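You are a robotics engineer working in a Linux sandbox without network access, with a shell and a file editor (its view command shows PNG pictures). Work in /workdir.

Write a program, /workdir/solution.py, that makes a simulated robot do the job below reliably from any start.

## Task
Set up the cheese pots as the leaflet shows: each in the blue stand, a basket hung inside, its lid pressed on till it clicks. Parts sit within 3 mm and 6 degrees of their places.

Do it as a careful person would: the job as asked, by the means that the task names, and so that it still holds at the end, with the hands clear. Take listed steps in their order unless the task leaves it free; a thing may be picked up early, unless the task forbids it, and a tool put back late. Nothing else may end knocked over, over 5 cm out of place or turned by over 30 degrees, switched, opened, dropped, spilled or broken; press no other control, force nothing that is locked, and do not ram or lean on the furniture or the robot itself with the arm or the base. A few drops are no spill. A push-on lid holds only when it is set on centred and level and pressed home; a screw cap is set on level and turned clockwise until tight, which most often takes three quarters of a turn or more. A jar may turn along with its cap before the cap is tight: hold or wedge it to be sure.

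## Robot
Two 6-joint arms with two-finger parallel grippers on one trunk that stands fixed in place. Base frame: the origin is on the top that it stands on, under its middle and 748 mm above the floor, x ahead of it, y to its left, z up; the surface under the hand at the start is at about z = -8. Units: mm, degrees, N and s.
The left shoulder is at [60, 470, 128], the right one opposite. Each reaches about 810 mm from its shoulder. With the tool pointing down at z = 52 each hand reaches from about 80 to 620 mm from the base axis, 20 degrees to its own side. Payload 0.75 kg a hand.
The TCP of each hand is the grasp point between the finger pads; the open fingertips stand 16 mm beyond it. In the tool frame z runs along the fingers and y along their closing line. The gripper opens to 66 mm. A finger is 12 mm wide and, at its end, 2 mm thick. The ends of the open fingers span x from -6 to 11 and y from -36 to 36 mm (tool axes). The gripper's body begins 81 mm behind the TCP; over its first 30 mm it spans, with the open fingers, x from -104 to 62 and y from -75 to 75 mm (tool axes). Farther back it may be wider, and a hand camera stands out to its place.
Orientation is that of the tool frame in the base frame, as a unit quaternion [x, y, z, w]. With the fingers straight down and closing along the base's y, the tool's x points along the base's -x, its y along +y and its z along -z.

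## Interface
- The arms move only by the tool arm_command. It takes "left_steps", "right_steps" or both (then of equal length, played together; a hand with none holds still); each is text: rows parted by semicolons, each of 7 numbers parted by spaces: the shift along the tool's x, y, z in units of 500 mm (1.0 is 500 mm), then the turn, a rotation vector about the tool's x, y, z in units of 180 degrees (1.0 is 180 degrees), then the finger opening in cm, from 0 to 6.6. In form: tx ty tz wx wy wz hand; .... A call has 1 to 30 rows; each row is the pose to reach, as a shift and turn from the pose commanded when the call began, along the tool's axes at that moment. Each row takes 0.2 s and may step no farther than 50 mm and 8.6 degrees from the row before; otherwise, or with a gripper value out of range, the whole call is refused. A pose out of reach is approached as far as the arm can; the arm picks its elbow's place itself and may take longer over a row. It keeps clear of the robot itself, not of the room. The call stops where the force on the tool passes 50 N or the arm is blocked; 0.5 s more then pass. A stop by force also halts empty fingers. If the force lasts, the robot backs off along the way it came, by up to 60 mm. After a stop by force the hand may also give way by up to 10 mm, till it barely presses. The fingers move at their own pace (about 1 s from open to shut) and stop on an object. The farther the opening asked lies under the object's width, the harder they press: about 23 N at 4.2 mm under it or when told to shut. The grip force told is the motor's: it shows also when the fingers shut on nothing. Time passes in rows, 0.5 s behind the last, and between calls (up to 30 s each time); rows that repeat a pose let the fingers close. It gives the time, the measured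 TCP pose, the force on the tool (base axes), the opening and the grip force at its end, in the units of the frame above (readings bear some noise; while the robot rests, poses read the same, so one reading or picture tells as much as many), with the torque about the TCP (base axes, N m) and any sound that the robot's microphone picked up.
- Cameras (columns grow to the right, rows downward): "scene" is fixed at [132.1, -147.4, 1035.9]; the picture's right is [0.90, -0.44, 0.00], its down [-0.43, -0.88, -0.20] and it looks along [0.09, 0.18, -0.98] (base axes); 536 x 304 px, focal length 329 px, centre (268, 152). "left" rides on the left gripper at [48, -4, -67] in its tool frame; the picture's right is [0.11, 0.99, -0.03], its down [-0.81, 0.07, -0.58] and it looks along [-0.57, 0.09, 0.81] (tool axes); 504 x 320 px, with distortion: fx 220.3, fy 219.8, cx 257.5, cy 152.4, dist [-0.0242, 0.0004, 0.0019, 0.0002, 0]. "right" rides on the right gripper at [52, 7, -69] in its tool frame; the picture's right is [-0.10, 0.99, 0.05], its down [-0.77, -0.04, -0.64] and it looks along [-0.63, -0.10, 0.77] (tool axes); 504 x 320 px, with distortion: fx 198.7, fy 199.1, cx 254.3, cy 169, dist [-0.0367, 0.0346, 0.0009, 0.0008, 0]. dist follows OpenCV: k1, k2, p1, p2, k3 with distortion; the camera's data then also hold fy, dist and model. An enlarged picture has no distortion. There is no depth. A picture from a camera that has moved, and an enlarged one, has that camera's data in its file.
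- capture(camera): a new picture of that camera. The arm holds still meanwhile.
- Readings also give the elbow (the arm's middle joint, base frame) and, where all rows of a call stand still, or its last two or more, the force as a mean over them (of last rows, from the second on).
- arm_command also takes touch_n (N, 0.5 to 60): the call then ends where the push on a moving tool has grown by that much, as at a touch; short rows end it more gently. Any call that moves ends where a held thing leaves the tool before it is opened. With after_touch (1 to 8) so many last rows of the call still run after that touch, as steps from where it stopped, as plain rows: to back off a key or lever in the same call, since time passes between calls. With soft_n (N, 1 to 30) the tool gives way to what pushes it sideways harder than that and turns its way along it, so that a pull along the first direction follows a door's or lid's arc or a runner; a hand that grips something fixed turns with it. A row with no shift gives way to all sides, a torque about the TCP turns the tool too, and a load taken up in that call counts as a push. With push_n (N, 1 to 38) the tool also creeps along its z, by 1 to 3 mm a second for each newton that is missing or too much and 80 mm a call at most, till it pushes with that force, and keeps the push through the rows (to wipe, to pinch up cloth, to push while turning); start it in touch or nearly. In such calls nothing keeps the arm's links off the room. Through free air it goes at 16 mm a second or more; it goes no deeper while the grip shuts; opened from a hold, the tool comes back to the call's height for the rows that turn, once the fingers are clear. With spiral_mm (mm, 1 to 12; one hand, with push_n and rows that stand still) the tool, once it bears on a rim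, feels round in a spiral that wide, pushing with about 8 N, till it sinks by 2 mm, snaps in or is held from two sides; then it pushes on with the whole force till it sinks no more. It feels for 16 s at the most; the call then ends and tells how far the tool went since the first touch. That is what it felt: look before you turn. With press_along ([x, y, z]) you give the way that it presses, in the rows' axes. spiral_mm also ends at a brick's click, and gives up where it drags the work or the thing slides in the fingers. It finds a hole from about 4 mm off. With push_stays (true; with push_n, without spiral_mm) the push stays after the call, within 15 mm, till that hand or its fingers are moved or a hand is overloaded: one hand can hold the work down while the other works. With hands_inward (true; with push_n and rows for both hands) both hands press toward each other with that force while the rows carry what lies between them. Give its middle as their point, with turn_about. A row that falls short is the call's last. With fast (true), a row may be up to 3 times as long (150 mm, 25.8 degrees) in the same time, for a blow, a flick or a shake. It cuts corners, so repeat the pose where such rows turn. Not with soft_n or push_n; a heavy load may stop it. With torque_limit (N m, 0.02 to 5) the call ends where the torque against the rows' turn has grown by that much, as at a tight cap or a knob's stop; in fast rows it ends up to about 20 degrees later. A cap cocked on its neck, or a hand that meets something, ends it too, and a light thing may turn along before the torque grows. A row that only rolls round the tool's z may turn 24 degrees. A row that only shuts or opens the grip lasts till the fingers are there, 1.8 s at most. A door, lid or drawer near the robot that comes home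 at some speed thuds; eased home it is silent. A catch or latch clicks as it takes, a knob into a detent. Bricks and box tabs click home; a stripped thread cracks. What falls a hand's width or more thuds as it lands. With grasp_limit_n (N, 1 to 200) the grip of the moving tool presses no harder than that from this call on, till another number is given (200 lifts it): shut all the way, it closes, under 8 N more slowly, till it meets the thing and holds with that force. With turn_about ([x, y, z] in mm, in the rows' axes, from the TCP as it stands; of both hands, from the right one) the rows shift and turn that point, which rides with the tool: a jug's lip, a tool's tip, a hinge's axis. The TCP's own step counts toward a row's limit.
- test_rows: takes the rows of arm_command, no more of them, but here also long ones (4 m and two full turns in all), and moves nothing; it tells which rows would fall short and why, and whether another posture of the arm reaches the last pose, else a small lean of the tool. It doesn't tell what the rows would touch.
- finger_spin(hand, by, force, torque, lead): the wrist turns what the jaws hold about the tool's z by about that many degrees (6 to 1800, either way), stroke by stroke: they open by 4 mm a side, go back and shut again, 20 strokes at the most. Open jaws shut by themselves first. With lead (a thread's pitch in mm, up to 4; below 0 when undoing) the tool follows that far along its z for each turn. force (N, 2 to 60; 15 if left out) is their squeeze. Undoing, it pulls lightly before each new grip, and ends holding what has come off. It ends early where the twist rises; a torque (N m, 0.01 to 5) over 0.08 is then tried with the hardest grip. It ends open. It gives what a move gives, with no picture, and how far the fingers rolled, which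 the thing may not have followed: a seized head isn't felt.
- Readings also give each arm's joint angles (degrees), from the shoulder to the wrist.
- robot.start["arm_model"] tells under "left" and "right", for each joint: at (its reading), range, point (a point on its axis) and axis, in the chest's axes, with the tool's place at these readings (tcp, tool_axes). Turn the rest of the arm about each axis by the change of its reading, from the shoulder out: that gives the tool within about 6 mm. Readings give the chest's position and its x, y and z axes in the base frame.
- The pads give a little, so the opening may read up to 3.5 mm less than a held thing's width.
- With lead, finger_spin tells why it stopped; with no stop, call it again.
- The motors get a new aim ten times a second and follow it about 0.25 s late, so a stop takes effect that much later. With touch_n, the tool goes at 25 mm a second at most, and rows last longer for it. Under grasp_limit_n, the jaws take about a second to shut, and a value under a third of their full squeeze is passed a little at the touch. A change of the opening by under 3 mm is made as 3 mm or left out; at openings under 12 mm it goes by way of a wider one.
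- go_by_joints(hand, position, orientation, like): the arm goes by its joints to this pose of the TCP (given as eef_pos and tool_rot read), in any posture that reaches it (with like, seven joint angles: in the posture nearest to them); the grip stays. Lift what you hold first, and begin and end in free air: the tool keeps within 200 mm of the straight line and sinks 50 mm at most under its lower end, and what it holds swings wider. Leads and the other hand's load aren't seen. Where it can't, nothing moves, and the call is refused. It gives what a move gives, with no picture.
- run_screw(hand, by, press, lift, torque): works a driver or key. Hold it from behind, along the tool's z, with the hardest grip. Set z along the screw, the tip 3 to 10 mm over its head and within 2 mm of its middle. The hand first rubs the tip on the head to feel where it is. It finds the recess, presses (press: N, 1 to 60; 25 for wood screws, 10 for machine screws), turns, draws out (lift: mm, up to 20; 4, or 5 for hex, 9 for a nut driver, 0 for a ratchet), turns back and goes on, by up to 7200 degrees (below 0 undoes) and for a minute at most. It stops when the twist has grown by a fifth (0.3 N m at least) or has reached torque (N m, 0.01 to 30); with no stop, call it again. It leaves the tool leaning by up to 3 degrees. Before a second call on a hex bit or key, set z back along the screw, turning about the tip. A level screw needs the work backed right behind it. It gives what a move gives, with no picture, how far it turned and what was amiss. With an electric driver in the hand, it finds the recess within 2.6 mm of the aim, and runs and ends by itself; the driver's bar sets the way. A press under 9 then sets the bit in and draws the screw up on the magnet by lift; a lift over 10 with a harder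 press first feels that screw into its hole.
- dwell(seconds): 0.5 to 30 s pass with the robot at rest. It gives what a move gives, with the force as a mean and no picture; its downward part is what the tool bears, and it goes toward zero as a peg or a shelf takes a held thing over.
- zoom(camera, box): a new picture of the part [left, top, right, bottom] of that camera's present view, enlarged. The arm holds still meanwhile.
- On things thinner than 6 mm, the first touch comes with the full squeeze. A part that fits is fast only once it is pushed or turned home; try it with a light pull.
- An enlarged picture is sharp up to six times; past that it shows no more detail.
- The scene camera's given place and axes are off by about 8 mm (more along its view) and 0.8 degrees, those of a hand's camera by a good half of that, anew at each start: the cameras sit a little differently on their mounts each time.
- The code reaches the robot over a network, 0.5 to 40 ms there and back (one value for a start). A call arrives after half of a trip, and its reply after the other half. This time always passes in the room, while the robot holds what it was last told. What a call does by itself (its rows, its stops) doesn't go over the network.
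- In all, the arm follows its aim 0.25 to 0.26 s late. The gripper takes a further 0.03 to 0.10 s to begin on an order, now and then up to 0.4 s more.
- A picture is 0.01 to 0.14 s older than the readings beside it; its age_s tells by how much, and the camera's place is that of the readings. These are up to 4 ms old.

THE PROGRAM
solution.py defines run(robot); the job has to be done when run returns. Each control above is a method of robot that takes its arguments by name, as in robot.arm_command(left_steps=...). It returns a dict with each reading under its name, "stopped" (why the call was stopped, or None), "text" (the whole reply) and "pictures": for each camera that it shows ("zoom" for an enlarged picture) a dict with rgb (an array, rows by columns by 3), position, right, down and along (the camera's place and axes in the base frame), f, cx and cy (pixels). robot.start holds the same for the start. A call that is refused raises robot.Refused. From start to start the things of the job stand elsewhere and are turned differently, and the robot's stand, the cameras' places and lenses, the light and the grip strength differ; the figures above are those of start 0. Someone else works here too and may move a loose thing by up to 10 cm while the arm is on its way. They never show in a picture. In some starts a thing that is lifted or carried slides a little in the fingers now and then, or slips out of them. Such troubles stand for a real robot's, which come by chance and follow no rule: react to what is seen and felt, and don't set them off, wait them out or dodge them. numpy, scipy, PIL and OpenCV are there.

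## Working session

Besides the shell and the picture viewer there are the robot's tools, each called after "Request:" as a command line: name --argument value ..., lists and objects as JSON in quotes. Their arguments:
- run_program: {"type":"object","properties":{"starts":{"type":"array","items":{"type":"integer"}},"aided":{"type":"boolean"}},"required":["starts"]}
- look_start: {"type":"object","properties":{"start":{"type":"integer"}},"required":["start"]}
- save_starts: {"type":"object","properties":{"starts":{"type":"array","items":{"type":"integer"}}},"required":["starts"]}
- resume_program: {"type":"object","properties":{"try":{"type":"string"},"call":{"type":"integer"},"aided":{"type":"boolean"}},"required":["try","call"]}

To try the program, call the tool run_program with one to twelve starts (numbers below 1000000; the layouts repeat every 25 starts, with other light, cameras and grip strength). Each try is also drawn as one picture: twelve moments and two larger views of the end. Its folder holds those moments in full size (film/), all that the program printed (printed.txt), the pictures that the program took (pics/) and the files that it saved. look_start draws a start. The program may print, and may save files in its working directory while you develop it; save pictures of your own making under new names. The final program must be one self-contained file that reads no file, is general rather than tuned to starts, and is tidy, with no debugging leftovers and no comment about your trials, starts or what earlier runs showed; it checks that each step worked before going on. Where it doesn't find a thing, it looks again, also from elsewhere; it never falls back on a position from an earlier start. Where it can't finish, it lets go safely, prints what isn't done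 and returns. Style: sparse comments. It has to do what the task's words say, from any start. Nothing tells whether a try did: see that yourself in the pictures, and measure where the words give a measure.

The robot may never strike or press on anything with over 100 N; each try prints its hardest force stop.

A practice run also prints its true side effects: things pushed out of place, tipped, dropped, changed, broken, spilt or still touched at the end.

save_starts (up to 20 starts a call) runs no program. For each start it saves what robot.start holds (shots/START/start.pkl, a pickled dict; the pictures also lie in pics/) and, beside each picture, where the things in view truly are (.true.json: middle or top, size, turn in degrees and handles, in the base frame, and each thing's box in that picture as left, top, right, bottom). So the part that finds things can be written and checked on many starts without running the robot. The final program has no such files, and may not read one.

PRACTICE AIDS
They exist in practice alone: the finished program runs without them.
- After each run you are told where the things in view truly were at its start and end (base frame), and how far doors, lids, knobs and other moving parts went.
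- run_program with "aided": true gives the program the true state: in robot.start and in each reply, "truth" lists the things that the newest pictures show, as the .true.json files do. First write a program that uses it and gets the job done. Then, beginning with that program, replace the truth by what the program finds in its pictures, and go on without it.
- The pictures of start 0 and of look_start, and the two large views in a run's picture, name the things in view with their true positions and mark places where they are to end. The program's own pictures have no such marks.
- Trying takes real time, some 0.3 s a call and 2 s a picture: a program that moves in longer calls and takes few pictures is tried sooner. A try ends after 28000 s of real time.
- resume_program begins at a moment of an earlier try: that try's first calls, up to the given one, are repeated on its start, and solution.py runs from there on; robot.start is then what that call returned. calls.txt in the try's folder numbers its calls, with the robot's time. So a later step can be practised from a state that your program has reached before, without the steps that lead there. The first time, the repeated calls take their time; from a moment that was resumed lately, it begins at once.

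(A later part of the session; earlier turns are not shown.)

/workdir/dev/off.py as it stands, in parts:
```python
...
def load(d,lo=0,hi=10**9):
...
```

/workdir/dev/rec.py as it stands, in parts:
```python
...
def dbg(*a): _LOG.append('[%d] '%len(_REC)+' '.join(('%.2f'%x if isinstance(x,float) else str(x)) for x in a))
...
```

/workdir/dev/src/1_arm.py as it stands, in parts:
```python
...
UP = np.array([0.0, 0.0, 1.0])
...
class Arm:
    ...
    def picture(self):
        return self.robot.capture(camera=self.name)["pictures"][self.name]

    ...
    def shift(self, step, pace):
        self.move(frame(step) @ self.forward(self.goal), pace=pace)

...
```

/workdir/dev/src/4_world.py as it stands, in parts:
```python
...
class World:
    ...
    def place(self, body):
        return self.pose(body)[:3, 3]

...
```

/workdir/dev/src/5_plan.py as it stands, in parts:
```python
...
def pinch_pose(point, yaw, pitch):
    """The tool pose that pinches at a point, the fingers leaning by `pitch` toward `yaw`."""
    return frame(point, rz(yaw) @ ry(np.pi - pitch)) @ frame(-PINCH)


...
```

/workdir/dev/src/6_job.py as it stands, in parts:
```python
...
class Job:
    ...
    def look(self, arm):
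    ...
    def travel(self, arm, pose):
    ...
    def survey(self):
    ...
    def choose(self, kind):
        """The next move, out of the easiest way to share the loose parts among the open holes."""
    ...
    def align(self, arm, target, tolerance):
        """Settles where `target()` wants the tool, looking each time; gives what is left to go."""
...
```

```bash
cd /workdir/dev; cat src/5_plan.py src/6_job.py; cat hooks.py rec.py mk.sh rep.sh
```

```text
PINCH = np.array([1.0, 0.0, 11.0])
PINCH_HEIGHT = {"pot": 41.0, "basket": 45.0, "lid": 13.0}
SEAT = {"pot": 10.3, "basket": 32.3, "lid": 64.3}
BRINK = {"pot": 28.0, "basket": 72.3, "lid": 82.3}


def pinch_pose(point, yaw, pitch):
    """The tool pose that pinches at a point, the fingers leaning by `pitch` toward `yaw`."""
    return frame(point, rz(yaw) @ ry(np.pi - pitch)) @ frame(-PINCH)


def vantage(arm, inward, reach, height, pitch):
    """A tool pose by its bearing and distance from the shoulder; angles in degrees."""
    yaw = -arm.side * inward * DEG
    return frame(arm.shoulder * [1, 1, 0] + reach * heading(yaw) + height * UP, rz(yaw) @ ry(np.pi - pitch * DEG))


class Planner:
    """Chooses grasps and paths that keep clear of the things on the table."""

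    # Balls (x, y, z, radius) round one finger, measured from its pad, and round the gripper's body.
    FINGER = np.array([(1.5, 2, 11, 5), (0.5, 4, 1, 7), (-1, 8, -14, 11), (-5, 12, -35, 18), (-8, 14, -60, 25)])
    HAND = np.array([(52, 0, -76, 22), (40, 0, -105, 25), (0, 50, -105, 28), (0, -50, -105, 28),
                     (-35, 0, -115, 35), (-75, 0, -128, 32), (0, 0, -160, 45), (0, 0, -200, 45)])
    PITCHES = np.array([-20, -10, 0, 8, 15, 21, 27, 33, 39, 45]) * DEG
    SKEWS = np.array([0, 20, -20, 40, -40, 65, -65, 90, -90]) * DEG

    def __init__(self, world, arms):
        self.world, self.arms = world, arms

    def obstacles(self, skip=()):
        """Upright shapes as (kind, pose from the world, radius, height)."""
        world = self.world
        posts = [(0, 0, 52, 45), (0, 0, 34, 900), (-50, 0, 34, 900)]
        posts += [(*arm.shoulder[:2], *size) for arm in self.arms for size in ((62, 90), (50, 170))]
        shapes = [("post", frame([-x, -y, 0]), radius, height) for x, y, radius, height in posts]
        return shapes + [(b.kind, inv(world.pose(b)), world.scale * RADIUS[b.kind], world.scale * HEIGHT[b.kind])
                         for b in world.bodies if b not in skip and not isinstance(b.parent, Arm)]

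    def balls(self, arm, pose, load=()):
        finger = self.FINGER + [0, arm.OPEN / 2, 0, 0]
        own = np.vstack([finger, finger * [1, -1, 1, 1], self.HAND, *load])
        q = arm.inverse(pose)
        forearm = np.outer([60, 120, 180], rz(q[0]) @ ry(q[1] + q[2]) @ -UP) + apply(pose, [0, 0, -arm.hand])
        return np.vstack([apply(pose, own[:, :3]), forearm]), np.r_[own[:, 3], 35, 35, 35]

    @staticmethod
    def clearance(centres, radii, obstacles):
        gaps = []
        for kind, back, radius, height in obstacles:
            local = apply(back, centres)
            gaps.append(np.hypot((spread(kind, local) - radius).clip(0), (local[:, 2] - height).clip(0)) - radii)
        return np.min(gaps)

    def grasps(self, arm, point, skip=()):
        """For each pitch, the cost and the yaw of the best way to pinch at a point."""
        obstacles = self.obstacles(skip)
        natural = bearing(point - arm.shoulder)
        # The leaflet leans away from the robot, somewhere beyond the stand and the part.
        leaflet = max(point[0] + 40, self.world.place(self.world.stand)[0] + 130)
        costs = np.full((len(self.PITCHES), len(self.SKEWS)), np.inf)
        for (i, pitch), (j, skew) in itertools.product(enumerate(self.PITCHES), enumerate(self.SKEWS)):
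            pose = pinch_pose(point, natural + skew, pitch)
            if arm.reaches(pose) and arm.reaches(raised(pose, 135 - point[2])):
                centres, radii = self.balls(arm, pose)
                gap = self.clearance(centres, radii, obstacles)
                overhang = np.max(centres[:, 0] - 0.5 * centres[:, 2] + 1.1 * radii) - leaflet
                if gap > 0:
                    costs[i, j] = ((pitch / (15 * DEG)) ** 2 + (pitch / (24 * DEG)) ** 6 + abs(skew) / (30 * DEG)
                                   + max(0, 10 - gap) ** 2 / 3 + max(0, overhang + 12) / 5)
        return np.c_[costs.min(axis=1), natural + self.SKEWS[costs.argmin(axis=1)]]

    def path(self, arm, start, end, load=()):
        """Poses that lead up, across and down, as low as is safe and round the camera mast."""
        obstacles = self.obstacles()
        reaches = [norm((pose[:3, 3] - arm.shoulder)[:2]) for pose in (start, end)]
        options = []
        for tuck, rise in itertools.product((None, min(reaches), 250), range(0, 121, 15)):
            height = max(start[2, 3], end[2, 3]) + rise
            corners = [raised(pose, height - pose[2, 3]) for pose in (start, end)]
            corners[1:1] = [frame((tuck - reach) * heading(bearing(pose[:3, 3] - arm.shoulder))) @ pose
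                            for pose, reach in zip(corners, reaches) if tuck and reach > tuck]
            joints = [arm.inverse(pose) for pose in corners]
            swept = [self.balls(arm, arm.forward(arm.between(a, b, share)), load)
                     for a, b in zip(joints, joints[1:]) for share in np.linspace(0, 1, 24)]
            gap = self.clearance(*map(np.concatenate, zip(*swept)), obstacles)
            options.append((gap, corners))
            if gap > 11:
                break
        poses = [start, *max(options, key=lambda option: round(option[0]))[1], end]
        return [b for a, b in zip(poses, poses[1:]) if norm(a - b) > 1e-6]


Move = namedtuple("Move", "cost arm part pitch pick_yaw hole put_yaw")


class Job:
    RELAY = 25
    PARK = (0, 220, 220, 0)
    SURVEY = [(5, 240, 260, -15), (55, 240, 260, -15), (105, 240, 260, -15), (90, 240, 270, 20),
              (65, 260, 270, 22), (42, 260, 270, 20), (12, 240, 270, 15)]

    def __init__(self, robot):
        self.arms = [Arm(robot, name) for name in ("left", "right")]
        self.world = World(self.arms)
        self.planner = Planner(self.world, self.arms)
        self.active = None

    def look(self, arm):
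        view = View(arm, arm.picture()["rgb"])
        for body in self.world.bodies:
            if body.parent is arm:
                self.world.loosen(body, [1, 0.1, 1.5, 0.2, 1.5, 0])
        snap(self, view)
        seen = self.world.observe(view)
        note(self, view)
        return seen

    def parts(self, kind, parent=None):
        return [body for body in self.world.bodies if body.kind == kind and body.parent is parent]

    def stack(self, hole):
        return [body for body in self.world.bodies if body.hole == hole]

    def vacant(self, kind):
        return sorted(set(range(len(HOLES))) - {body.hole for body in self.parts(kind, self.world.stand)})

    def hole(self, index, height):
        return apply(self.world.pose(self.world.stand), self.world.scale * (HOLES[index] + height * UP))

    def travel(self, arm, pose):
        world = self.world
        if self.active not in (None, arm):
            self.travel(self.active, vantage(self.active, *self.PARK))
        self.active = arm
        load = [np.c_[apply(inv(world.tool(arm)) @ world.pose(body), world.scale * RADIUS[body.kind] * AROUND[::4]),
                      np.zeros(12)] for body in world.bodies if body.parent is arm]
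        path = self.planner.path(arm, world.tool(arm, arm.goal), pose, load)
        arm.move(*(world.reading(arm, pose) for pose in path))

    def peer(self, arm, point, back=130, height=230, aside=0):
        """A pose from which the camera looks down on a point, well short of it."""
        offset = point - arm.shoulder
        reach = np.clip(norm(offset[:2]) - back, 200, 480)
        pitch = np.arctan2(norm(offset[:2]) - reach + 50, height + 70) / DEG - 22
        return vantage(arm, aside - arm.side * bearing(offset) / DEG, reach, height, np.clip(pitch, -15, 25))

    def survey(self):
        world, views = self.world, []
        for arm in self.arms:
            arm.move(raised(arm.pose, max(0, 200 - arm.pose[2, 3])), vantage(arm, *self.PARK))
        for arm in self.arms:
            own = []
            for spot in self.SURVEY:
                arm.move(vantage(arm, *spot))
                own.append(View(arm, arm.picture()["rgb"]))
            arm.camera.calibrate(own)
            views += own
        _, rough = max((found for view in views for found in view.spot("stand", world.tool(view.arm, view.q), 1.0)),
                       key=lambda found: found[0])
        for arm in self.arms:
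            own = []
            for back, height in ((150, 230), (70, 170)):
                self.travel(arm, self.peer(arm, rough[:3, 3], back, height))
                own.append(View(arm, arm.picture()["rgb"]))
            assert world.find_stand(own, anew=not world.bodies)
            world.bodies = [world.stand]
            views += own
        for view in sorted(views, key=lambda view: -world.visible(view, world.stand)[1]):
            world.observe(view)
            note(self, view)

    def choose(self, kind):
        """The next move, out of the easiest way to share the loose parts among the open holes."""
        world, planner = self.world, self.planner
        holes = self.vacant(kind)
        parts = sorted(self.parts(kind), key=lambda body: -body.trust)[:len(holes)]
        rise = UP * world.scale * PINCH_HEIGHT[kind]
        picks = {(arm, part): planner.grasps(arm, world.place(part) + rise, [part])
                 for arm in self.arms for part in parts}
        puts = {(arm, hole): planner.grasps(arm, self.hole(hole, SEAT[kind]) + rise, self.stack(hole))
                for arm in self.arms for hole in holes}
        moves = {}
        for part, hole in itertools.product(parts, holes):
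            options = []
            for arm, lean in itertools.product(self.arms, range(len(planner.PITCHES))):
                (pick_cost, pick_yaw), (put_cost, put_yaw) = picks[arm, part][lean], puts[arm, hole][lean]
                pitch = planner.PITCHES[lean]
                options += [Move(pick_cost + put_cost, arm, part, pitch, pick_yaw, hole, put_yaw),
                            Move(pick_cost + self.RELAY, arm, part, pitch, pick_yaw, None, None)]
            moves[part, hole] = min(options, key=lambda move: move.cost)
        plan = min(([moves[pair] for pair in zip(parts, order)] for order in itertools.permutations(holes)),
                   key=lambda moves: sum(min(move.cost, 1000) for move in moves))
        return min(plan, key=lambda move: (move.cost > self.RELAY and move.cost, move.arm is not self.active, -move.pitch))

    def relay_spot(self, move):
        """A free place beside the stand where one arm can leave a part for the other."""
        world, planner = self.world, self.planner
        other, = (arm for arm in self.arms if arm is not move.arm)
        rise = UP * world.scale * PINCH_HEIGHT[move.part.kind]
        lean, options = list(planner.PITCHES).index(move.pitch), []
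        middle = world.place(world.stand)
        for x, y in itertools.product(np.arange(80, max(middle[0] + 40, 340), 30), range(-210, 211, 30)):
            spot = np.array([x, y, 0.0])
            if planner.clearance(spot[None], 30, planner.obstacles([move.part])) > 18:
                cost, yaw = planner.grasps(move.arm, spot + rise, [move.part])[lean]
                if cost < np.inf:
                    options.append((cost + planner.grasps(other, spot + rise, [move.part])[:, 0].min(), spot, yaw))
        return min(options, key=lambda option: option[0])[1:]

    def align(self, arm, target, tolerance):
        """Settles where `target()` wants the tool, looking each time; gives what is left to go."""
        for attempt in range(6):
            arm.settle(self.world.reading(arm, target()), 0.7 if attempt else 0.85)
            self.look(arm)
            pose = target()
            miss = apply(pose, PINCH) - apply(self.world.tool(arm), PINCH)
            across = miss @ pose[:3, 1]
            dbg('align', attempt, miss @ rz(bearing(pose[:3, 1]) - np.pi / 2), 'read', (self.world.reading(arm, pose) - arm.pose)[:3, 3])
            if abs(across) < tolerance * (1 + 0.1 * attempt) and norm(miss[:2]) < 2.5:
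                break
        arm.rebase()
        return miss

    def pick(self, arm, part, yaw, pitch):
        world, kind = self.world, part.kind

        def grasp(above):
            return pinch_pose(world.place(part) + UP * (world.scale * PINCH_HEIGHT[kind] + above), yaw, pitch)

        depth = world.scale * (HEIGHT[kind] - PINCH_HEIGHT[kind]) + 15
        self.travel(arm, grasp(depth + 35))
        if part not in self.look(arm):
            part.trust = 0
            raise Setback(f"the {kind} has moved")
        width = 2 * world.scale * RADIUS[kind]
        miss = self.align(arm, lambda: grasp(depth), np.clip((arm.OPEN - width) / 4, 0.5, 1.5))
        arm.shift(miss - depth * UP, 5)
        dbg('down', (inv(world.tool(arm)) @ grasp(0))[:3, 3], arm.force)
        arm.grip(width - 4)
        dbg('grip', arm.width, width, arm.reply[arm.name + '_grip_force'])
        if abs(arm.width + 1.5 - width) > 4:
            arm.grip(arm.OPEN)
            arm.shift(UP * (depth + 20), 8)
            raise Setback(f"missed the {kind}")
        place, closing = world.place(part), world.tool(arm)[:3, 1]
        place += closing * ((world.tool(arm)[:3, 3] - place) @ closing)
        world.put(part, frame(place, rz(yaw)), [1.5, 0.7, 1.5, 1, 2, 0], arm)
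        arm.shift(UP * 30, 8)
        self.look(arm)
        dbg('held', world.state[part.slot], part.support, arm.width)

    def holding(self, part, place, yaw):
        """The tool pose that holds the part upright at a place."""
        return frame(place, rz(yaw)) @ inv(self.world.pose(part)) @ self.world.tool(part.parent)

    def set_down(self, arm, part, spot, yaw):
        self.travel(arm, self.holding(part, spot + 35 * UP, yaw))
        self.look(arm)
        arm.rebase()
        arm.shift(-UP * (self.world.place(part)[2] + 2), 4)
        self.world.put(part, frame(self.world.place(part) * [1, 1, 0]), World.LOOSE[part.kind])
        arm.grip(arm.OPEN)
        arm.shift(UP * 60, 7)
        self.look(arm)

    def insert(self, arm, part, hole, yaw):
        world, kind = self.world, part.kind

        def brink():
            tops = [apply(world.pose(b), UP * world.scale * HEIGHT[b.kind]) for b in self.stack(hole)]
            middle = self.hole(hole, BRINK[kind])
            return np.r_[np.mean(tops or [middle], axis=0)[:2], middle[2]]

        arm.clicked = False
        self.travel(arm, self.holding(part, brink() + 24 * UP, yaw))
        self.look(arm)
        dbg('held', world.state[part.slot], part.support, arm.width)
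        for attempt in range(4):
            miss = self.align(arm, lambda: self.holding(part, brink() + 8 * UP, yaw), 0.8)
            arm.shift(miss - 20 * UP, 3)
            dbg('entry', (world.place(part) - brink()) @ rz(yaw), arm.force)
            if world.place(part)[2] < brink()[2] - 5 or arm.force[2] < 3.5:
                break
            self.look(arm)
            dbg('BLOCKED', (world.place(part) - brink()) @ rz(yaw), arm.force)
            arm.shift(UP * 20, 6)
        arm.shift(-UP * (world.scale * (BRINK[kind] - SEAT[kind]) - 9), 4)
        dbg('in', (world.place(part) - self.hole(hole, SEAT[kind])) @ rz(yaw), arm.force)
        if kind == "lid" and not arm.clicked:
            arm.press([9])
        arm.grip(arm.OPEN)
        part.hole = hole
        world.put(part, frame(self.hole(hole, SEAT[kind])), [0.8, 0.8, 1, 1.5, 1.5, 0], world.stand)
        world.loosen(world.stand, [0.5, 0.5, 0, 0, 0, 0.3])
        arm.shift(UP * 60, 7)
        self.look(arm)
        dbg('placed', kind, world.state[part.slot], part.support)
        if kind == "lid" and not arm.clicked:
            self.press_home(arm, part)

    def press_home(self, arm, lid):
        """Presses the middle of a lid with the shut fingertips."""
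        world = self.world
        top = self.hole(lid.hole, SEAT["lid"] + HEIGHT["lid"]) + 7 * UP
        options = self.planner.grasps(arm, top, self.stack(lid.hole))
        lean = options[:, 0].argmin()
        pose = pinch_pose(top, options[lean, 1], self.planner.PITCHES[lean])
        arm.grip(0)
        self.travel(arm, raised(pose, 30))
        miss = self.align(arm, lambda: raised(pose, 10), 2.5)
        arm.shift(miss - 12 * UP, 3)
        arm.press([12, 20, 27, 34, 40, 45])
        arm.shift(UP * 40, 8)
        arm.grip(arm.OPEN)
        world.loosen(world.stand, [0.5, 0.5, 0, 0, 0, 0.3])
        world.loosen(lid, [0.5, 0.5, 1, 1, 1, 0])
        self.look(arm)
        dbg('pressed', arm.clicked, world.state[lid.slot], lid.support)

    def run(self):
        self.survey()
        for kind in PIECES:
            for _ in range(12):
                if not self.vacant(kind) or not self.parts(kind):
                    break
                move = self.choose(kind)
                arm, part = move.arm, move.part
                dbg('MOVE', kind, move.cost, self.world.place(part), move.hole, arm.name, move.pitch / DEG, (move.pick_yaw - bearing(self.world.place(part) - arm.shoulder)) / DEG)
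                try:
                    spot = self.relay_spot(move) if move.hole is None else None
                    self.pick(arm, part, move.pick_yaw, move.pitch)
                    if spot:
                        self.set_down(arm, part, *spot)
                    else:
                        self.insert(arm, part, move.hole, move.put_yaw)
                except Setback as setback:
                    dbg('SETBACK', setback)
                    if part.parent is arm:
                        return lost(self, arm, part)
            if self.vacant(kind):
                dbg('MISSING', kind)
                return
        self.travel(self.active, vantage(self.active, *self.PARK))


def run(robot):
    Job(robot).run()

def snap(job,view):
    W=job.world; _SNAP.setdefault('looks',{})[len(_REC)]=dict(arm=view.arm.name,mount=view.camera.mount.copy(),cast=view.camera.cast,before=_pic(W,view))
def _pic(W,view): return dict(scale=W.scale,tool=W.tool(view.arm,view.q),bodies=[(b.kind,W.pose(b),b.support,b.share,b.trust,type(b.parent).__name__) for b in W.bodies],pix=[(b.kind,view.camera.project(apply(inv(W.tool(view.arm,view.q))@W.pose(b),W.scale*W.visible(view,b)[0][:,:3])).astype(np.float32)) for b in W.bodies])
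def note(job,view):
    W=job.world
    if len(_REC) in _SNAP.get('looks',{}): _SNAP['looks'][len(_REC)]['after']=_pic(W,view)
    dbg('  look',view.arm.name[0],'%.3f %.1f'%tuple(W.state[:2]),W.state[W.play[view.arm]].round(1),' '.join('%s%s%d/%d'%(b.kind[0],{'Arm':'^','Body':'_'}.get(type(b.parent).__name__,''),b.support*100,b.share*10) for b in W.bodies if b.support))
def lost(job,arm,part):
    W=job.world; p=W.place(part); dbg('LOST at',p,arm.width); W.bodies.remove(part); job.look(arm); arm.grip(66)
    job.travel(arm,job.peer(arm,p*[1,1,0],60,190)); job.look(arm); dbg('TRUTH',[t for t in ROBOT.truth or [] if part.kind in t['name']])


# ---- development recorder (not part of the final program)
import pickle as _pickle, traceback as _tb
np.set_printoptions(precision=2,suppress=True,linewidth=220)
_REC=[]; _LOG=[]; _SNAP={}
def dbg(*a): _LOG.append('[%d] '%len(_REC)+' '.join(('%.2f'%x if isinstance(x,float) else str(x)) for x in a))
class _Rec:
    def __init__(s,robot): s._r=robot; s.start=robot.start; s.Refused=robot.Refused; s.truth=robot.start.get('truth')
    def __getattr__(s,n):
        def call(**k):
            r=getattr(s._r,n)(**k); s.truth=r.get('truth') or s.truth
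            _REC.append((n,k,{**r,'pictures':{c:{a:b for a,b in p.items() if a!='rgb'} for c,p in r['pictures'].items()}}))
            odd={a:b for a,b in r.items() if b and not a.startswith(('left_','right_','chest','left joints','right joints')) and a not in('text','clock','truth','pictures','taken')}
            if odd: dbg('REPLY',odd)
            return r
        return call
_run=run
def run(robot):
    global ROBOT
    ROBOT=_Rec(robot)
    try: _run(ROBOT)
    except Exception: dbg(_tb.format_exc()); print(_tb.format_exc()[-600:]); raise
    finally:
        _pickle.dump(({**robot.start,'pictures':{}},_REC,_SNAP),open('rec.pkl','wb')); open('dbg.txt','w').write('\n'.join(_LOG)+'\n')
#!/bin/bash
cd /workdir/dev; cat src/*.py "$@" > ../solution.py; python3 -m py_compile ../solution.py
#!/bin/bash
for d in $(ls -dv /workdir/runs/$1_*); do echo "== $(basename $d) moves $(grep -c MOVE $d/dbg.txt) snaps $(grep -c "'snap'" $d/dbg.txt) aligns $(grep -c ' align' $d/dbg.txt)"; grep -E "REPLY|BLOCKED|SETBACK|LOST|MISSING|MOVE.*None|Error|ODD|placed.* 0\.[0-6].$" $d/dbg.txt | grep -v -E "'heard': 'snap'}|REPLY \{'stopped'" | cut -c1-${2:-170}; done
```

```bash
cd /workdir/dev; cat sh.py off.py ed.py tile.py; ls ../runs/014_start11 ../runs/014_start11/film; ./rep.sh 014; grep -n -E "MOVE|grip|held|placed|down|entry" ../runs/014_start11/dbg.txt | head -40
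```

```text
# sh.py RUN COLS SCALE call... : pictures with the outlines as fitted (suffix b: before the fit, r: raw)
from off import *
d=glob.glob('../runs/'+sys.argv[1])[0]; cols=int(sys.argv[2]); k=float(sys.argv[3]); R=Fake(d); F={}
files={n:sorted(glob.glob(f'{d}/pics/*_{n}.png'),key=lambda f:int(os.path.basename(f).split('_')[0]))[1:] for n in('left','right')}
for i,(n,a,r) in enumerate(R.rec):
    if n=='capture' and files.get(a['camera']): F[i+1]=files[a['camera']].pop(0)
ims=[];lab=[]
for c in sys.argv[4:]:
  t=c.rstrip('br'); cs=[i for i in F if int(t.split('-')[0])<=i<=int(t.split('-')[-1])]
  for n in cs:
    im=cv2.resize(cv2.imread(F[n]),None,fx=k,fy=k,interpolation=cv2.INTER_CUBIC); L=R.snap.get('looks',{}).get(n,{}); L=L.get('before' if c[-1]=='b' else 'after')
    if L and c[-1]!='r':
        for kind,U in L['pix']:
            for u in U: cv2.circle(im,tuple(int(round(a)) for a in (u+.5)*k-.5),1,COL[kind],-1)
    ims.append(im); lab.append(str(n))
print(len(F),'pictures'); tile(ims,cols,'t.png',1,lab)
# offline replay helpers
import glob,pickle,json,sys,os,time
for f in sorted(glob.glob('/workdir/dev/src/*.py')): exec(compile(open(f).read(),f,'exec'))
from tile import tile
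np.set_printoptions(precision=2,suppress=True,linewidth=220)
def dbg(*a): print(*a)
def rgb_of(f): return cv2.imread(f)[...,::-1].copy()
class Fake:
    def __init__(s,d):
        s.d=d; s.start,s.rec,s.snap=pickle.load(open(d+'/rec.pkl','rb'))
    def capture(s,camera): return {'pictures':{camera:{**json.load(open(f'{s.d}/pics/000_{camera}.json')),'rgb':rgb_of(f'{s.d}/pics/000_{camera}.png')}}}
def load(d,lo=0,hi=10**9):
    R=Fake(d); arms={n:Arm(R,n) for n in('left','right')}; views=[]
    files={n:sorted(glob.glob(f'{d}/pics/*_{n}.png'),key=lambda f:int(os.path.basename(f).split('_')[0]))[1:] for n in arms}
    for i,(n,k,r) in enumerate(R.rec):
        if 'left_eef_pos' in r:
            for a in arms.values(): a.read(r)
        if n=='capture' and k['camera'] in arms and files[k['camera']]:
            f=files[k['camera']].pop(0)
            assert norm(json.load(open(f[:-3]+'json'))['position']-r['pictures'][k['camera']]['position'])<.3,f
            if lo<=i+1<=hi:
                rgb=rgb_of(f); v=View(arms[k['camera']],rgb); v.rgb=rgb; v.call=i+1; v.truth=r.get('truth'); v.file=f; views.append(v)
    return R,list(arms.values()),views
def things(T): return [(t['name'].split()[-1],np.array(t['centre'][:2]),t) for t in T or [] if t['name'].split()[-1] in RADIUS]

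COL=dict(stand=(0,255,255),pot=(255,0,0),basket=(0,0,255),lid=(255,0,255))
def draw(W,v,bodies=None,k=2,sup=None):
    im=cv2.resize(v.rgb[...,::-1],None,fx=k,fy=k,interpolation=cv2.INTER_CUBIC); T=inv(W.tool(v.arm,v.q))
    for b in bodies or W.bodies:
        e,share=W.visible(v,b)
        if not len(e): continue
        U=v.camera.project(apply(T@W.pose(b),W.scale*e[:,:3]))
        for u in U: cv2.circle(im,tuple(int(round(a)) for a in (u+.5)*k-.5),1,COL[b.kind],-1)
        if sup and b in sup: cv2.putText(im,'%.2f'%sup[b],tuple(int(a) for a in U.mean(0)*k),0,.7,(0,0,0),2)
    return im
def crop(W,v,b,size=260):
    e,share=W.visible(v,b)
    if len(e)<5: return None
    M=inv(W.tool(v.arm,v.q))@W.pose(b); U,n=v.camera.trace(apply(M,W.scale*e[:,:3]),e[:,3:6]@M[:3,:3].T)
    px,nn,noise,_,_=W.linearise(v,{b:e}); off,st=v.edges(px,nn); hit=((st>.06)&(abs(off)<2*noise[:,None])).any(1)
    c=(U.max(0)+U.min(0))/2; k=size/(np.ptp(U,axis=0).max()*1.2+4)
    im=cv2.warpAffine(v.rgb[...,::-1],np.c_[k*np.eye(2),size/2-k*c],(size,size),flags=cv2.INTER_CUBIC)
    for u,h in zip((U-c)*k+size/2,hit): cv2.circle(im,tuple(int(round(a)) for a in u),1,(255,255,0) if h else (0,0,255),-1)
    return im
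def sub(p,*pairs):
    p='/workdir/dev/'+p; s=open(p).read()
    for a,b in zip(pairs[::2],pairs[1::2]):
        assert a in s,(p,a); s=s.replace(a,b)
    open(p,'w').write(s)
def span(p,a,b,new):
    p='/workdir/dev/'+p; s=open(p).read(); i=s.index(a); j=s.index(b,i) if b else len(s); open(p,'w').write(s[:i]+new+s[j:])
import sys,cv2,numpy as np
def tile(ims,cols,out,scale=1.0,labels=None):
    h=max(i.shape[0] for i in ims); w=max(i.shape[1] for i in ims)
    P=[]
    for k,i in enumerate(ims):
        c=np.zeros((h,w,3),np.uint8); c[:i.shape[0],:i.shape[1]]=i
        if scale!=1: c=cv2.resize(c,None,fx=scale,fy=scale,interpolation=cv2.INTER_CUBIC if scale>1 else cv2.INTER_AREA)
        if labels: cv2.putText(c,labels[k],(3,14),0,0.45,(0,255,255),1)
        P.append(c)
    while len(P)%cols:P.append(P[0]*0)
    cv2.imwrite(out,np.vstack([np.hstack(P[i:i+cols]) for i in range(0,len(P),cols)]))
if __name__=='__main__':
    cols=int(sys.argv[1]); sc=float(sys.argv[2]); fs=sys.argv[3:]
    tile([cv2.imread(f) for f in fs],cols,'/workdir/dev/t.png',sc,[f.split('/')[-1][:-4] for f in fs])
../runs/014_start11:
calls.txt
dbg.txt
film
film.png
pics
printed.txt
rec.pkl
solution.py

../runs/014_start11/film:
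00_0s.png
01_30s.png
02_65s.png
03_102s.png
04_134s.png
05_168s.png
06_202s.png
07_250s.png
08_311s.png
09_388s.png
10_482s.png
11_577s.png
== 014_start6 moves 12 snaps 4 aligns 36
== 014_start7 moves 12 snaps 4 aligns 40
== 014_start8 moves 2 snaps 0 aligns 3
[67] SETBACK stopped in row 11 (right hand): the held thing left the tool; the commanded pose is now the measured one
[67] LOST at [259.17 -19.43  52.67] 54.10
== 014_start9 moves 12 snaps 4 aligns 40
[272] BLOCKED [2.65 0.58 0.99] [ 2.6 -3.2 10.5]
== 014_start10 moves 12 snaps 4 aligns 41
== 014_start11 moves 12 snaps 3 aligns 40
[97] placed pot [0. 0. 0. 0. 0. 0.] 0.26
[135] placed basket [0. 0. 0. 0. 0. 0.] 0.40
[282] placed lid [0. 0. 0. 0. 0. 0.] 0.48
== 014_start12 moves 1 snaps 0 aligns 1
[48] SETBACK stopped in row 6 (right hand): the held thing left the tool; the commanded pose is now the measured one
[48] LOST at [ 288.54 -334.     31.36] 49.30
== 014_start14 moves 12 snaps 4 aligns 32
[247] placed lid [0. 0. 0. 0. 0. 0.] 0.16
19:[41] MOVE pot 0.00 [ 330.36 -314.01    0.  ] 0 right 0.00 0.00
23:[46] down [-1.01  0.82  0.12] [0.7 0.9 1.2]
24:[47] grip 53.60 53.64 25.30
26:[49] held [-0.07  0.14  0.29 -0.   -0.38  0.  ] 0.98 53.60
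28:[51] held [-0.33  0.15  0.66 -0.28 -0.22  0.  ] 0.95 53.60
33:[56] entry [ -0.84  -0.02 -11.84] [0.6 0.4 0.2]
36:[60] placed pot [ 0.44 -0.23  1.07 -0.46 -0.52  0.  ] 0.96
37:[60] MOVE pot 0.00 [ 221.18 -371.42    0.  ] 1 right 0.00 0.00
41:[65] down [ 0.46  0.52 -1.11] [ 1.1 -0.2  2.6]
42:[66] grip 53.50 53.65 22.10
44:[68] held [ 0.19  0.3  -0.    0.02 -0.36  0.  ] 0.96 53.50
46:[70] held [ 0.08  0.28 -0.17 -0.07 -0.29  0.  ] 0.93 52.90
49:[73] entry [  0.03   0.23 -11.4 ] [-1.3 -1.   0.1]
52:[77] placed pot [-0.14  0.11  1.51 -0.39  0.02  0.  ] 0.97
53:[77] MOVE pot 0.57 [ 47.15 133.     0.  ] 2 left 8.00 0.00
59:[85] down [0.99 1.19 1.48] [0.2 0.7 2.1]
60:[86] grip 50.00 53.67 0.10
62:[88] held [0. 0. 0. 0. 0. 0.] 0.02 50.00
64:[90] held [0. 0. 0. 0. 0. 0.] 0.16 50.00
67:[93] entry [  0.96  -0.52 -10.29] [-1.   0.8  1.8]
70:[97] placed pot [0. 0. 0. 0. 0. 0.] 0.26
71:[97] MOVE pot 0.60 [432.19 171.28   0.  ] 3 left 8.00 0.00
75:[102] down [-0.85  0.73  1.35] [0.5 0.  0.8]
76:[103] grip 52.90 53.70 18.30
78:[105] held [ 0.46 -0.2  -0.47  0.01 -0.26  0.  ] 0.88 52.90
80:[107] held [ 0.42 -0.21 -0.13  0.16 -0.26  0.  ] 0.94 52.90
87:[114] entry [ -0.72  -0.3  -11.25] [0.3 0.7 0.4]
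90:[118] placed pot [ 0.02 -0.21  1.21  0.13 -0.05  0.  ] 0.97
91:[118] MOVE basket 0.57 [252.32 146.13   0.  ] 2 left 8.00 0.00
95:[123] down [0.51 1.95 0.28] [1.5 0.3 1.9]
96:[124] grip 45.00 46.67 15.70
98:[126] held [ 0.59 -0.    0.04  0.19 -0.75  0.  ] 0.88 45.00
100:[128] held [ 0.48 -0.04  0.01  0.09 -0.58  0.  ] 0.91 45.00
103:[131] entry [ 0.6  -1.15 -9.77] [ 2.1 -1.9  0.4]
106:[135] placed basket [0. 0. 0. 0. 0. 0.] 0.40
107:[135] MOVE basket 0.00 [167.52 204.9    0.  ] 3 left 0.00 0.00
111:[140] down [-0.4   1.08 -1.31] [ 0.3 -0.7  1.9]
112:[141] grip 44.80 46.68 16.00
114:[143] held [ 0.07 -0.1   0.18  0.32 -0.68  0.  ] 0.83 44.80
116:[145] held [-0.04 -0.12  0.32  0.31 -0.59  0.  ] 0.86 44.80
```

View /workdir/start0/pics/000_scene.png

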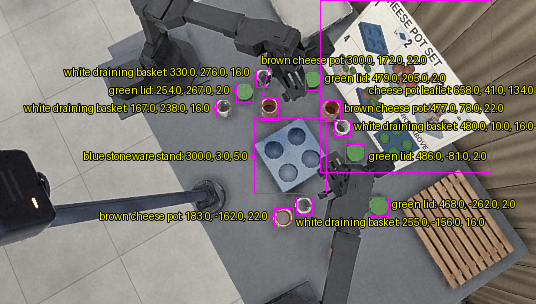

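```bash
cd /workdir/dev; sed -n 53,70p ../runs/014_start11/dbg.txt | cut -c1-220; python3 sh.py 014_start11 3 1 77-88
```

```text
[77] MOVE pot 0.57 [ 47.15 133.     0.  ] 2 left 8.00 0.00
[80]   look l 0.925 6.0 [ 0.1 -0.9  0.7 -0.6  0.2  0.1] s88/1 b68/8 b68/1 p97/10 p_80/1 l96/10
[82]   look l 0.925 5.9 [-0.1 -0.6  0.4 -0.2  0.1 -0.1] s86/1 b89/7 p_82/1 l86/10 p95/5
[82] align 0 [ 0.6  -3.17  0.83] read [-3.2  -0.42  0.78]
[84]   look l 0.926 5.9 [-0.2 -0.5  0.4 -0.1  0.1 -0.1] s82/1 b87/7 p2/10 p_100/0 l82/10 p95/6
[84] align 1 [-0.24 -0.48  1.85] read [-0.54  0.32  1.79]
[85] down [0.99 1.19 1.48] [0.2 0.7 2.1]
[86] grip 50.00 53.67 0.10
[88]   look l 0.926 5.8 [-0.3 -0.4  0.5 -0.1  0.1 -0.1] b85/3 p^2/8 l84/10 p98/5
[88] held [0. 0. 0. 0. 0. 0.] 0.02 50.00
[90]   look l 0.926 5.8 [-0.3 -0.1 -0.6 -0.   0.2 -0.1] s90/2 b93/6 l91/10 p^15/8 p_85/3 p_92/1
[90] held [0. 0. 0. 0. 0. 0.] 0.16 50.00
[92]   look l 0.926 5.8 [-0.3 -0.4 -0.8 -0.1  0.2 -0.1] s97/2 b85/6 l100/2 l95/8 p^27/8 p_93/1 p_87/2
[92] align 0 [ 1.57  0.21 -3.25] read [ 0.92 -1.32 -3.21]
[93] entry [  0.96  -0.52 -10.29] [-1.   0.8  1.8]
[94] in [ 1.2  -0.48 -1.43] [ 1.2 -0.1  1.3]
[97]   look l 0.926 5.8 [-0.1 -0.3 -0.6 -0.1  0.2 -0. ] s97/3 b86/7 l93/10 l92/9 p_25/7 p_82/4 p_90/5
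[97] placed pot [0. 0. 0. 0. 0. 0.] 0.26
112 pictures
```

View /workdir/dev/t.png

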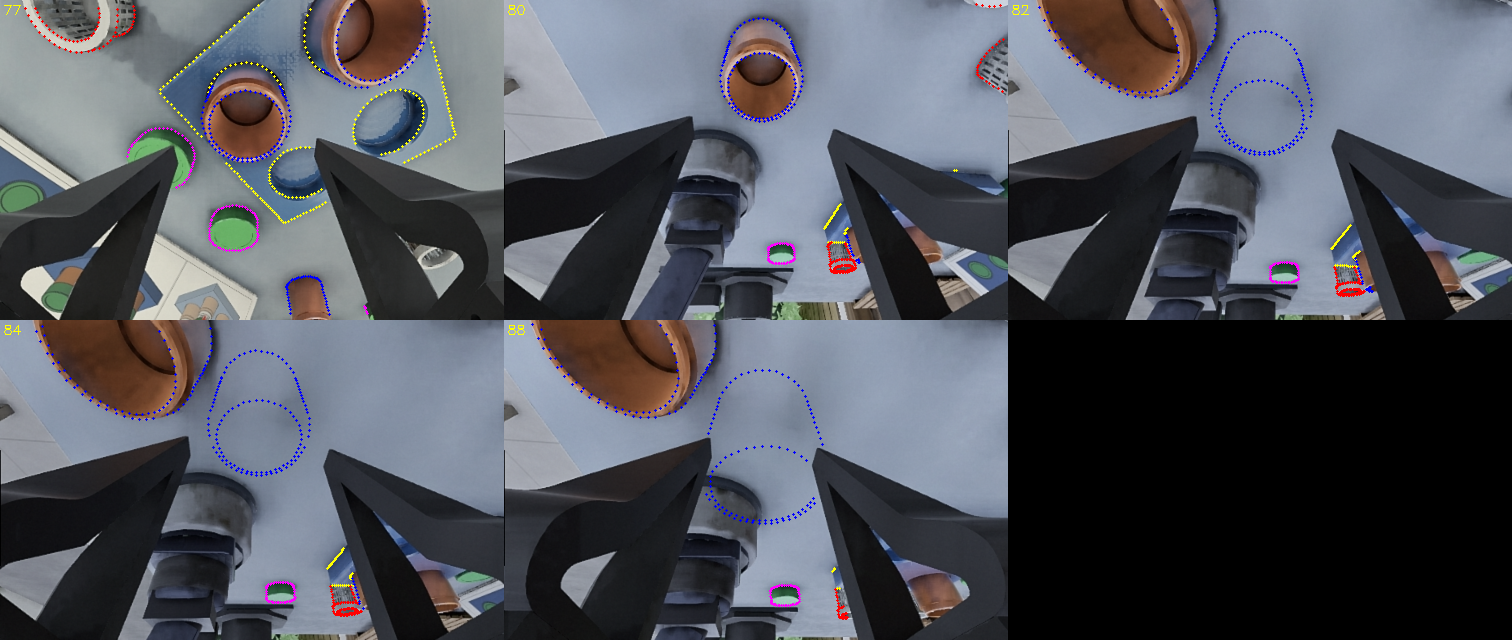

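```bash
cd /workdir/dev; awk -F'[][]' '$2>=226 && $2<=252' ../runs/014_start14/dbg.txt | cut -c1-200; python3 sh.py 014_start14 3 1 234-247
```

```text
[226] REPLY {'heard': 'snap'}
[226] press 9 [1.09 0.59 2.83] [ 1.25 -0.29 15.8 ]
[230]   look r 0.917 -0.7 [ 0.5  0.1  0.1 -0.  -0.2  0.1] s94/2 l93/10 l_100/2 l100/8 l_100/6 b_95/6 p_95/1
[230] placed lid [0.51 0.54 1.25 0.09 0.52 0.  ] 1.00
[230] MOVE lid 0.00 [ 482.39 -202.97    0.  ] 0 right 0.00 0.00
[232]   look r 0.917 -0.7 [ 0.2  0.1 -0.   0.  -0.  -0.2] s94/0 l89/10
[234]   look r 0.917 -0.8 [-0.2 -0.   0.5  0.1  0.  -0.1] s100/0 l100/10
[234] align 0 [-0.42 -0.49 -1.04] read [-0.07 -0.6  -1.07]
[235] down [ 1.26 -0.55 -0.12] [-0.8  0.7  1.9]
[236] grip 53.90 54.67 13.40
[238]   look r 0.917 -0.8 [-0.2 -0.1  0.5  0.1  0.  -0.1] s100/0 l^95/7
[238] held [-0.3  -0.11 -0.22  0.19  0.03  0.  ] 0.96 53.90
[240]   look r 0.917 -0.8 [-0.1 -0.3 -0.5  0.1 -0.   0. ] s98/3 p_100/1 l^95/7 l_93/2 l100/10 l_100/4 b_100/5
[240] held [-0.51 -0.11  0.22  0.24 -0.24  0.  ] 0.96 53.70
[242]   look r 0.917 -0.8 [-0.  -0.3 -0.4  0.1 -0.   0. ] s96/3 p_100/1 l^100/7 l_100/2 l100/10 l_100/3 b_92/6 p_75/1
[242] align 0 [-0.54 -0.23  0.21] read [-0.07 -0.58  0.21]
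[243] entry [  0.02   0.18 -11.81] [-0.5 -0.6  2. ]
[244] REPLY {'heard': 'snap'}
[244] in [ 0.64 -0.39  0.92] [-1.9 -1.9 12.6]
[247]   look r 0.917 -1.0 [-0.1 -0.2 -0.3 -0.  -0.  -0.1] s87/5 p_88/0 l_16/9 l_100/2 l_100/4 b_97/6 p_81/1 l100/10
[247] placed lid [0. 0. 0. 0. 0. 0.] 0.16
[247] MOVE lid 2.12 [391.05 113.43   0.  ] 3 left 15.00 0.00
[250]   look l 0.917 -1.1 [-1.  -1.   0.5  0.  -0.1  0. ] s93/0 l96/10
[252]   look l 0.917 -1.1 [-1.2 -0.9 -0.2  0.  -0.1  0. ] l100/10
[252] align 0 [ 0.02  0.79 -6.72] read [ 0.72  0.39 -6.73]
100 pictures
```

View /workdir/dev/t.png

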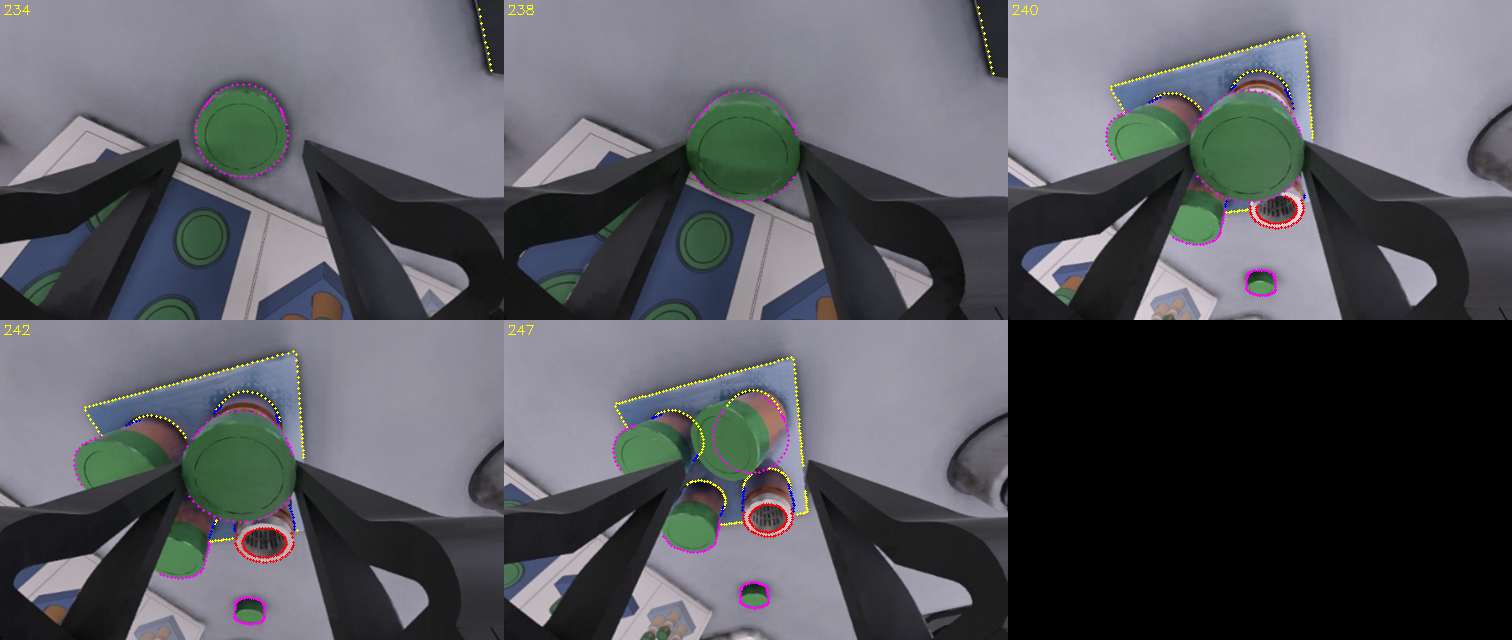

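```bash
cd /workdir/dev; cat > rd.py <<'E'
# rd.py RUN lo hi : readings of calls
import pickle,sys,glob,numpy as np
d=glob.glob('../runs/'+sys.argv[1])[0]; st,rec,snap=pickle.load(open(d+'/rec.pkl','rb'))
for i,(n,k,r) in enumerate(rec):
    if int(sys.argv[2])<=i+1<=int(sys.argv[3]) and n=='arm_command':
        a='left' if 'left_steps' in k else 'right'
        print(i+1,a,r['clock'],len(k[a+'_steps'].split(';')),k[a+'_steps'].split()[-1],r[a+'_eef_pos'],r[a+'_ft_force'],r[a+'_moment'],r[a+'_grip_width'],r[a+'_grip_force'],r.get('heard') or '',r['stopped'] or '')
E
python3 rd.py 014_start14 235 247; grep -E "MOVE|placed" ../runs/013_start3/dbg.txt | tail -8; python3 - <<'E'
import pickle
st,rec,snap=pickle.load(open('/workdir/runs/014_start14/rec.pkl','rb'))
for c in (242,247):
    print(c,[ (t['name'],t.get('centre'),t.get('size'),{k:v for k,v in t.items() if k not in('name','centre','size','box')}) for t in rec[c-1][2].get('truth') or [] if 'lid' in t['name']])
E
```

```text
235 right 421.8 7 6.600000 [489.9, -198.5, 23.1] [-0.8, 0.7, 1.9] [-0.07, 0.02, -0.04] 66.0 0.1  
236 right 422.9 2 5.067472 [489.6, -198.7, 23.0] [-1.4, -1.1, 2.4] [0.02, -0.09, 0.03] 53.9 13.4  
237 right 424.7 6 5.067472 [488.6, -199.4, 46.6] [0.0, 0.8, -3.2] [-0.02, -0.08, 0.01] 53.9 12.7  
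239 right 428.7 16 5.067472 [232.1, -176.5, 120.3] [3.3, 3.7, -0.4] [-0.04, 0.05, -0.02] 53.7 13.3  
241 right 432.1 12 5.067472 [228.8, -174.1, 105.2] [-1.5, 0.0, 1.2] [-0.1, 0.03, -0.02] 53.7 13.2  
243 right 434.9 9 5.067472 [228.7, -174.7, 85.7] [-0.5, -0.6, 2.0] [-0.05, -0.03, -0.04] 53.7 12.7  
244 right 436.2 4 5.067472 [228.5, -174.8, 81.9] [-1.9, -1.9, 12.6] [-0.27, 0.07, -0.06] 53.7 13.5 snap 
245 right 438.1 2 6.600000 [228.5, -174.8, 82.0] [0.8, -0.2, -0.2] [0.01, -0.03, -0.04] 65.6 0.0  
246 right 440.8 11 6.600000 [229.7, -175.8, 136.2] [0.7, 0.3, -1.7] [0.02, -0.03, 0.0] 65.8 0.1  
[190] MOVE lid 0.00 [ 384.99 -218.11    0.  ] 0 right 0.00 0.00
[209] placed lid [ 0.28  0.33  1.93  0.62 -0.01  0.  ] 0.97
[220] MOVE lid 0.00 [ 399.26 -105.06    0.  ] 3 right 0.00 0.00
[239] placed lid [0.05 0.72 1.83 0.67 0.13 0.  ] 1.00
[250] MOVE lid 0.00 [426.4  176.09   0.  ] 1 left 0.00 0.00
[272] placed lid [-0.29 -0.75  1.38 -0.11 -0.14  0.  ] 0.93
[283] MOVE lid 0.00 [313.48 285.73   0.  ] 2 left 0.00 0.00
[302] placed lid [0. 0. 0. 0. 0. 0.] 0.15
242 [('green lid', [398.0, 115.0, 10.0], [55.0, 55.0, 20.0], {'yaw': 54.0, 'tilt': 0, 'foot_top_z': [0.0, 20.0]}), ('green lid', [307.0, -208.0, 69.0], [55.0, 55.0, 20.0], {'yaw': 68.0, 'tilt': 0, 'foot_top_z': [59.0, 79.0]}), ('green lid', [229.0, -182.0, 92.0], [55.0, 55.0, 20.0], {'yaw': -155.0, 'tilt': 0, 'foot_top_z': [82.0, 102.0]}), ('green lid', [331.0, -130.0, 69.0], [55.0, 55.0, 20.0], {'yaw': -44.0, 'tilt': 0, 'foot_top_z': [59.0, 79.0]})]
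247 [('green lid', [398.0, 115.0, 10.0], [55.0, 55.0, 20.0], {'yaw': 54.0, 'tilt': 0, 'foot_top_z': [0.0, 20.0]}), ('green lid', [307.0, -208.0, 69.0], [55.0, 55.0, 20.0], {'yaw': 68.0, 'tilt': 0, 'foot_top_z': [59.0, 79.0]}), ('green lid', [253.0, -194.0, 73.0], [55.0, 55.0, 20.0], {'yaw': -157.0, 'tilt': 32, 'foot_top_z': [44.0, 103.0]}), ('green lid', [331.0, -130.0, 69.0], [55.0, 55.0, 20.0], {'yaw': -44.0, 'tilt': 0, 'foot_top_z': [59.0, 79.0]})]
```

```bash
cd /workdir/dev
python3 rd.py 013_start3 288 304
cat > x_stick.py <<'E'

def run(robot):
    job=Job(robot); job.survey(); W=job.world
    move=job.choose('lid'); arm,part=move.arm,move.part
    g=lambda above: pinch_pose(W.place(part)+UP*(W.scale*13+above),move.pick_yaw,move.pitch)
    depth=W.scale*8.5+15
    job.travel(arm,g(depth+35)); job.look(arm)
    miss=job.align(arm,lambda:g(depth),1); arm.shift(miss-depth*UP,5)
    width=2*W.scale*29.8; P=W.place(part)
    def lid():
        arm.picture(); T=[t for t in ROBOT.truth if 'lid' in t['name']]
        t=min(T,key=lambda t:norm(np.array(t['centre'][:2])-P[:2])); return np.array(t['centre']),t['yaw'],t['tilt']
    def cmd(rows,**k):
        r=robot.arm_command(**{arm.name+'_steps':'; '.join(' '.join('%.5f'%v for v in row) for row in rows)},**k); return r
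    for i in range(120):
        mode=i%3; spin=(2.3 if (i+15)//30%2==0 else -2.3)/180
        o,lim=[(0,200),((width-4)/10,200),(0,6)][mode]
        r=cmd([[0,0,0,0,0,spin,6.6]]*2+[[0,0,0,0,0,spin,o]]*4,grasp_limit_n=lim)
        cmd([[0,0,0,0,0,0,6.6]]*2)
        c,y,t=lid()
        dbg('CYC',i,mode,r[arm.name+'_grip_width'],r[arm.name+'_grip_force'],c,y,t)
E
./mk.sh hooks.py x_stick.py rec.py
```

```text
288 left 506.4 7 6.600000 [316.8, 286.1, 17.7] [0.7, -0.4, 1.7] [-0.01, 0.05, 0.04] 65.9 0.1  
289 left 507.6 2 0.000000 [316.7, 286.1, 17.5] [0.9, -0.1, 8.1] [-0.06, 0.43, -0.08] 60.1 31.3  
290 left 509.3 6 0.000000 [316.3, 286.9, 47.3] [0.0, -0.3, -2.6] [-0.02, -0.05, 0.06] 60.1 31.2  
292 left 513.5 17 0.000000 [209.6, 10.3, 130.1] [-1.7, 6.4, -2.1] [-0.07, 0.02, 0.0] 60.1 31.3  
294 left 516.8 12 0.000000 [210.4, 11.1, 114.2] [0.5, -0.5, 2.0] [0.02, 0.04, -0.03] 60.1 30.6  
296 left 519.5 9 0.000000 [210.2, 11.8, 94.4] [0.9, -0.7, 2.0] [0.05, 0.02, 0.0] 60.1 30.7  
297 left 521.1 5 0.000000 [210.0, 11.4, 85.9] [0.4, -1.5, 7.9] [0.27, 0.09, -0.04] 60.1 30.4  
298 left 522.4 4 0.000000 [209.9, 11.4, 85.7] [1.0, -2.8, 17.9] [0.25, 0.07, -0.03] 60.1 30.9  
299 left 524.0 5 0.000000 [209.6, 12.2, 85.9] [-0.1, 0.7, 7.3] [0.24, 0.07, 0.05] 60.1 30.9  
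300 left 525.1 2 6.600000 [208.2, 10.5, 85.4] [-0.5, -1.1, 4.0] [0.06, -0.02, 0.08] 65.9 0.1  
301 left 527.8 11 6.600000 [207.8, 12.5, 136.6] [-0.4, 0.4, -3.4] [-0.06, -0.04, 0.06] 65.9 0.0  
303 left 529.5 2 0.000000 [208.0, 12.9, 139.8] [0.1, 1.1, -1.9] [0.01, 0.04, -0.03] 60.5 31.8  
304 left 531.0 5 0.000000 [207.7, 10.7, 130.0] [0.5, -1.0, 1.8] [0.09, 0.05, -0.01] 60.5 31.9  
```

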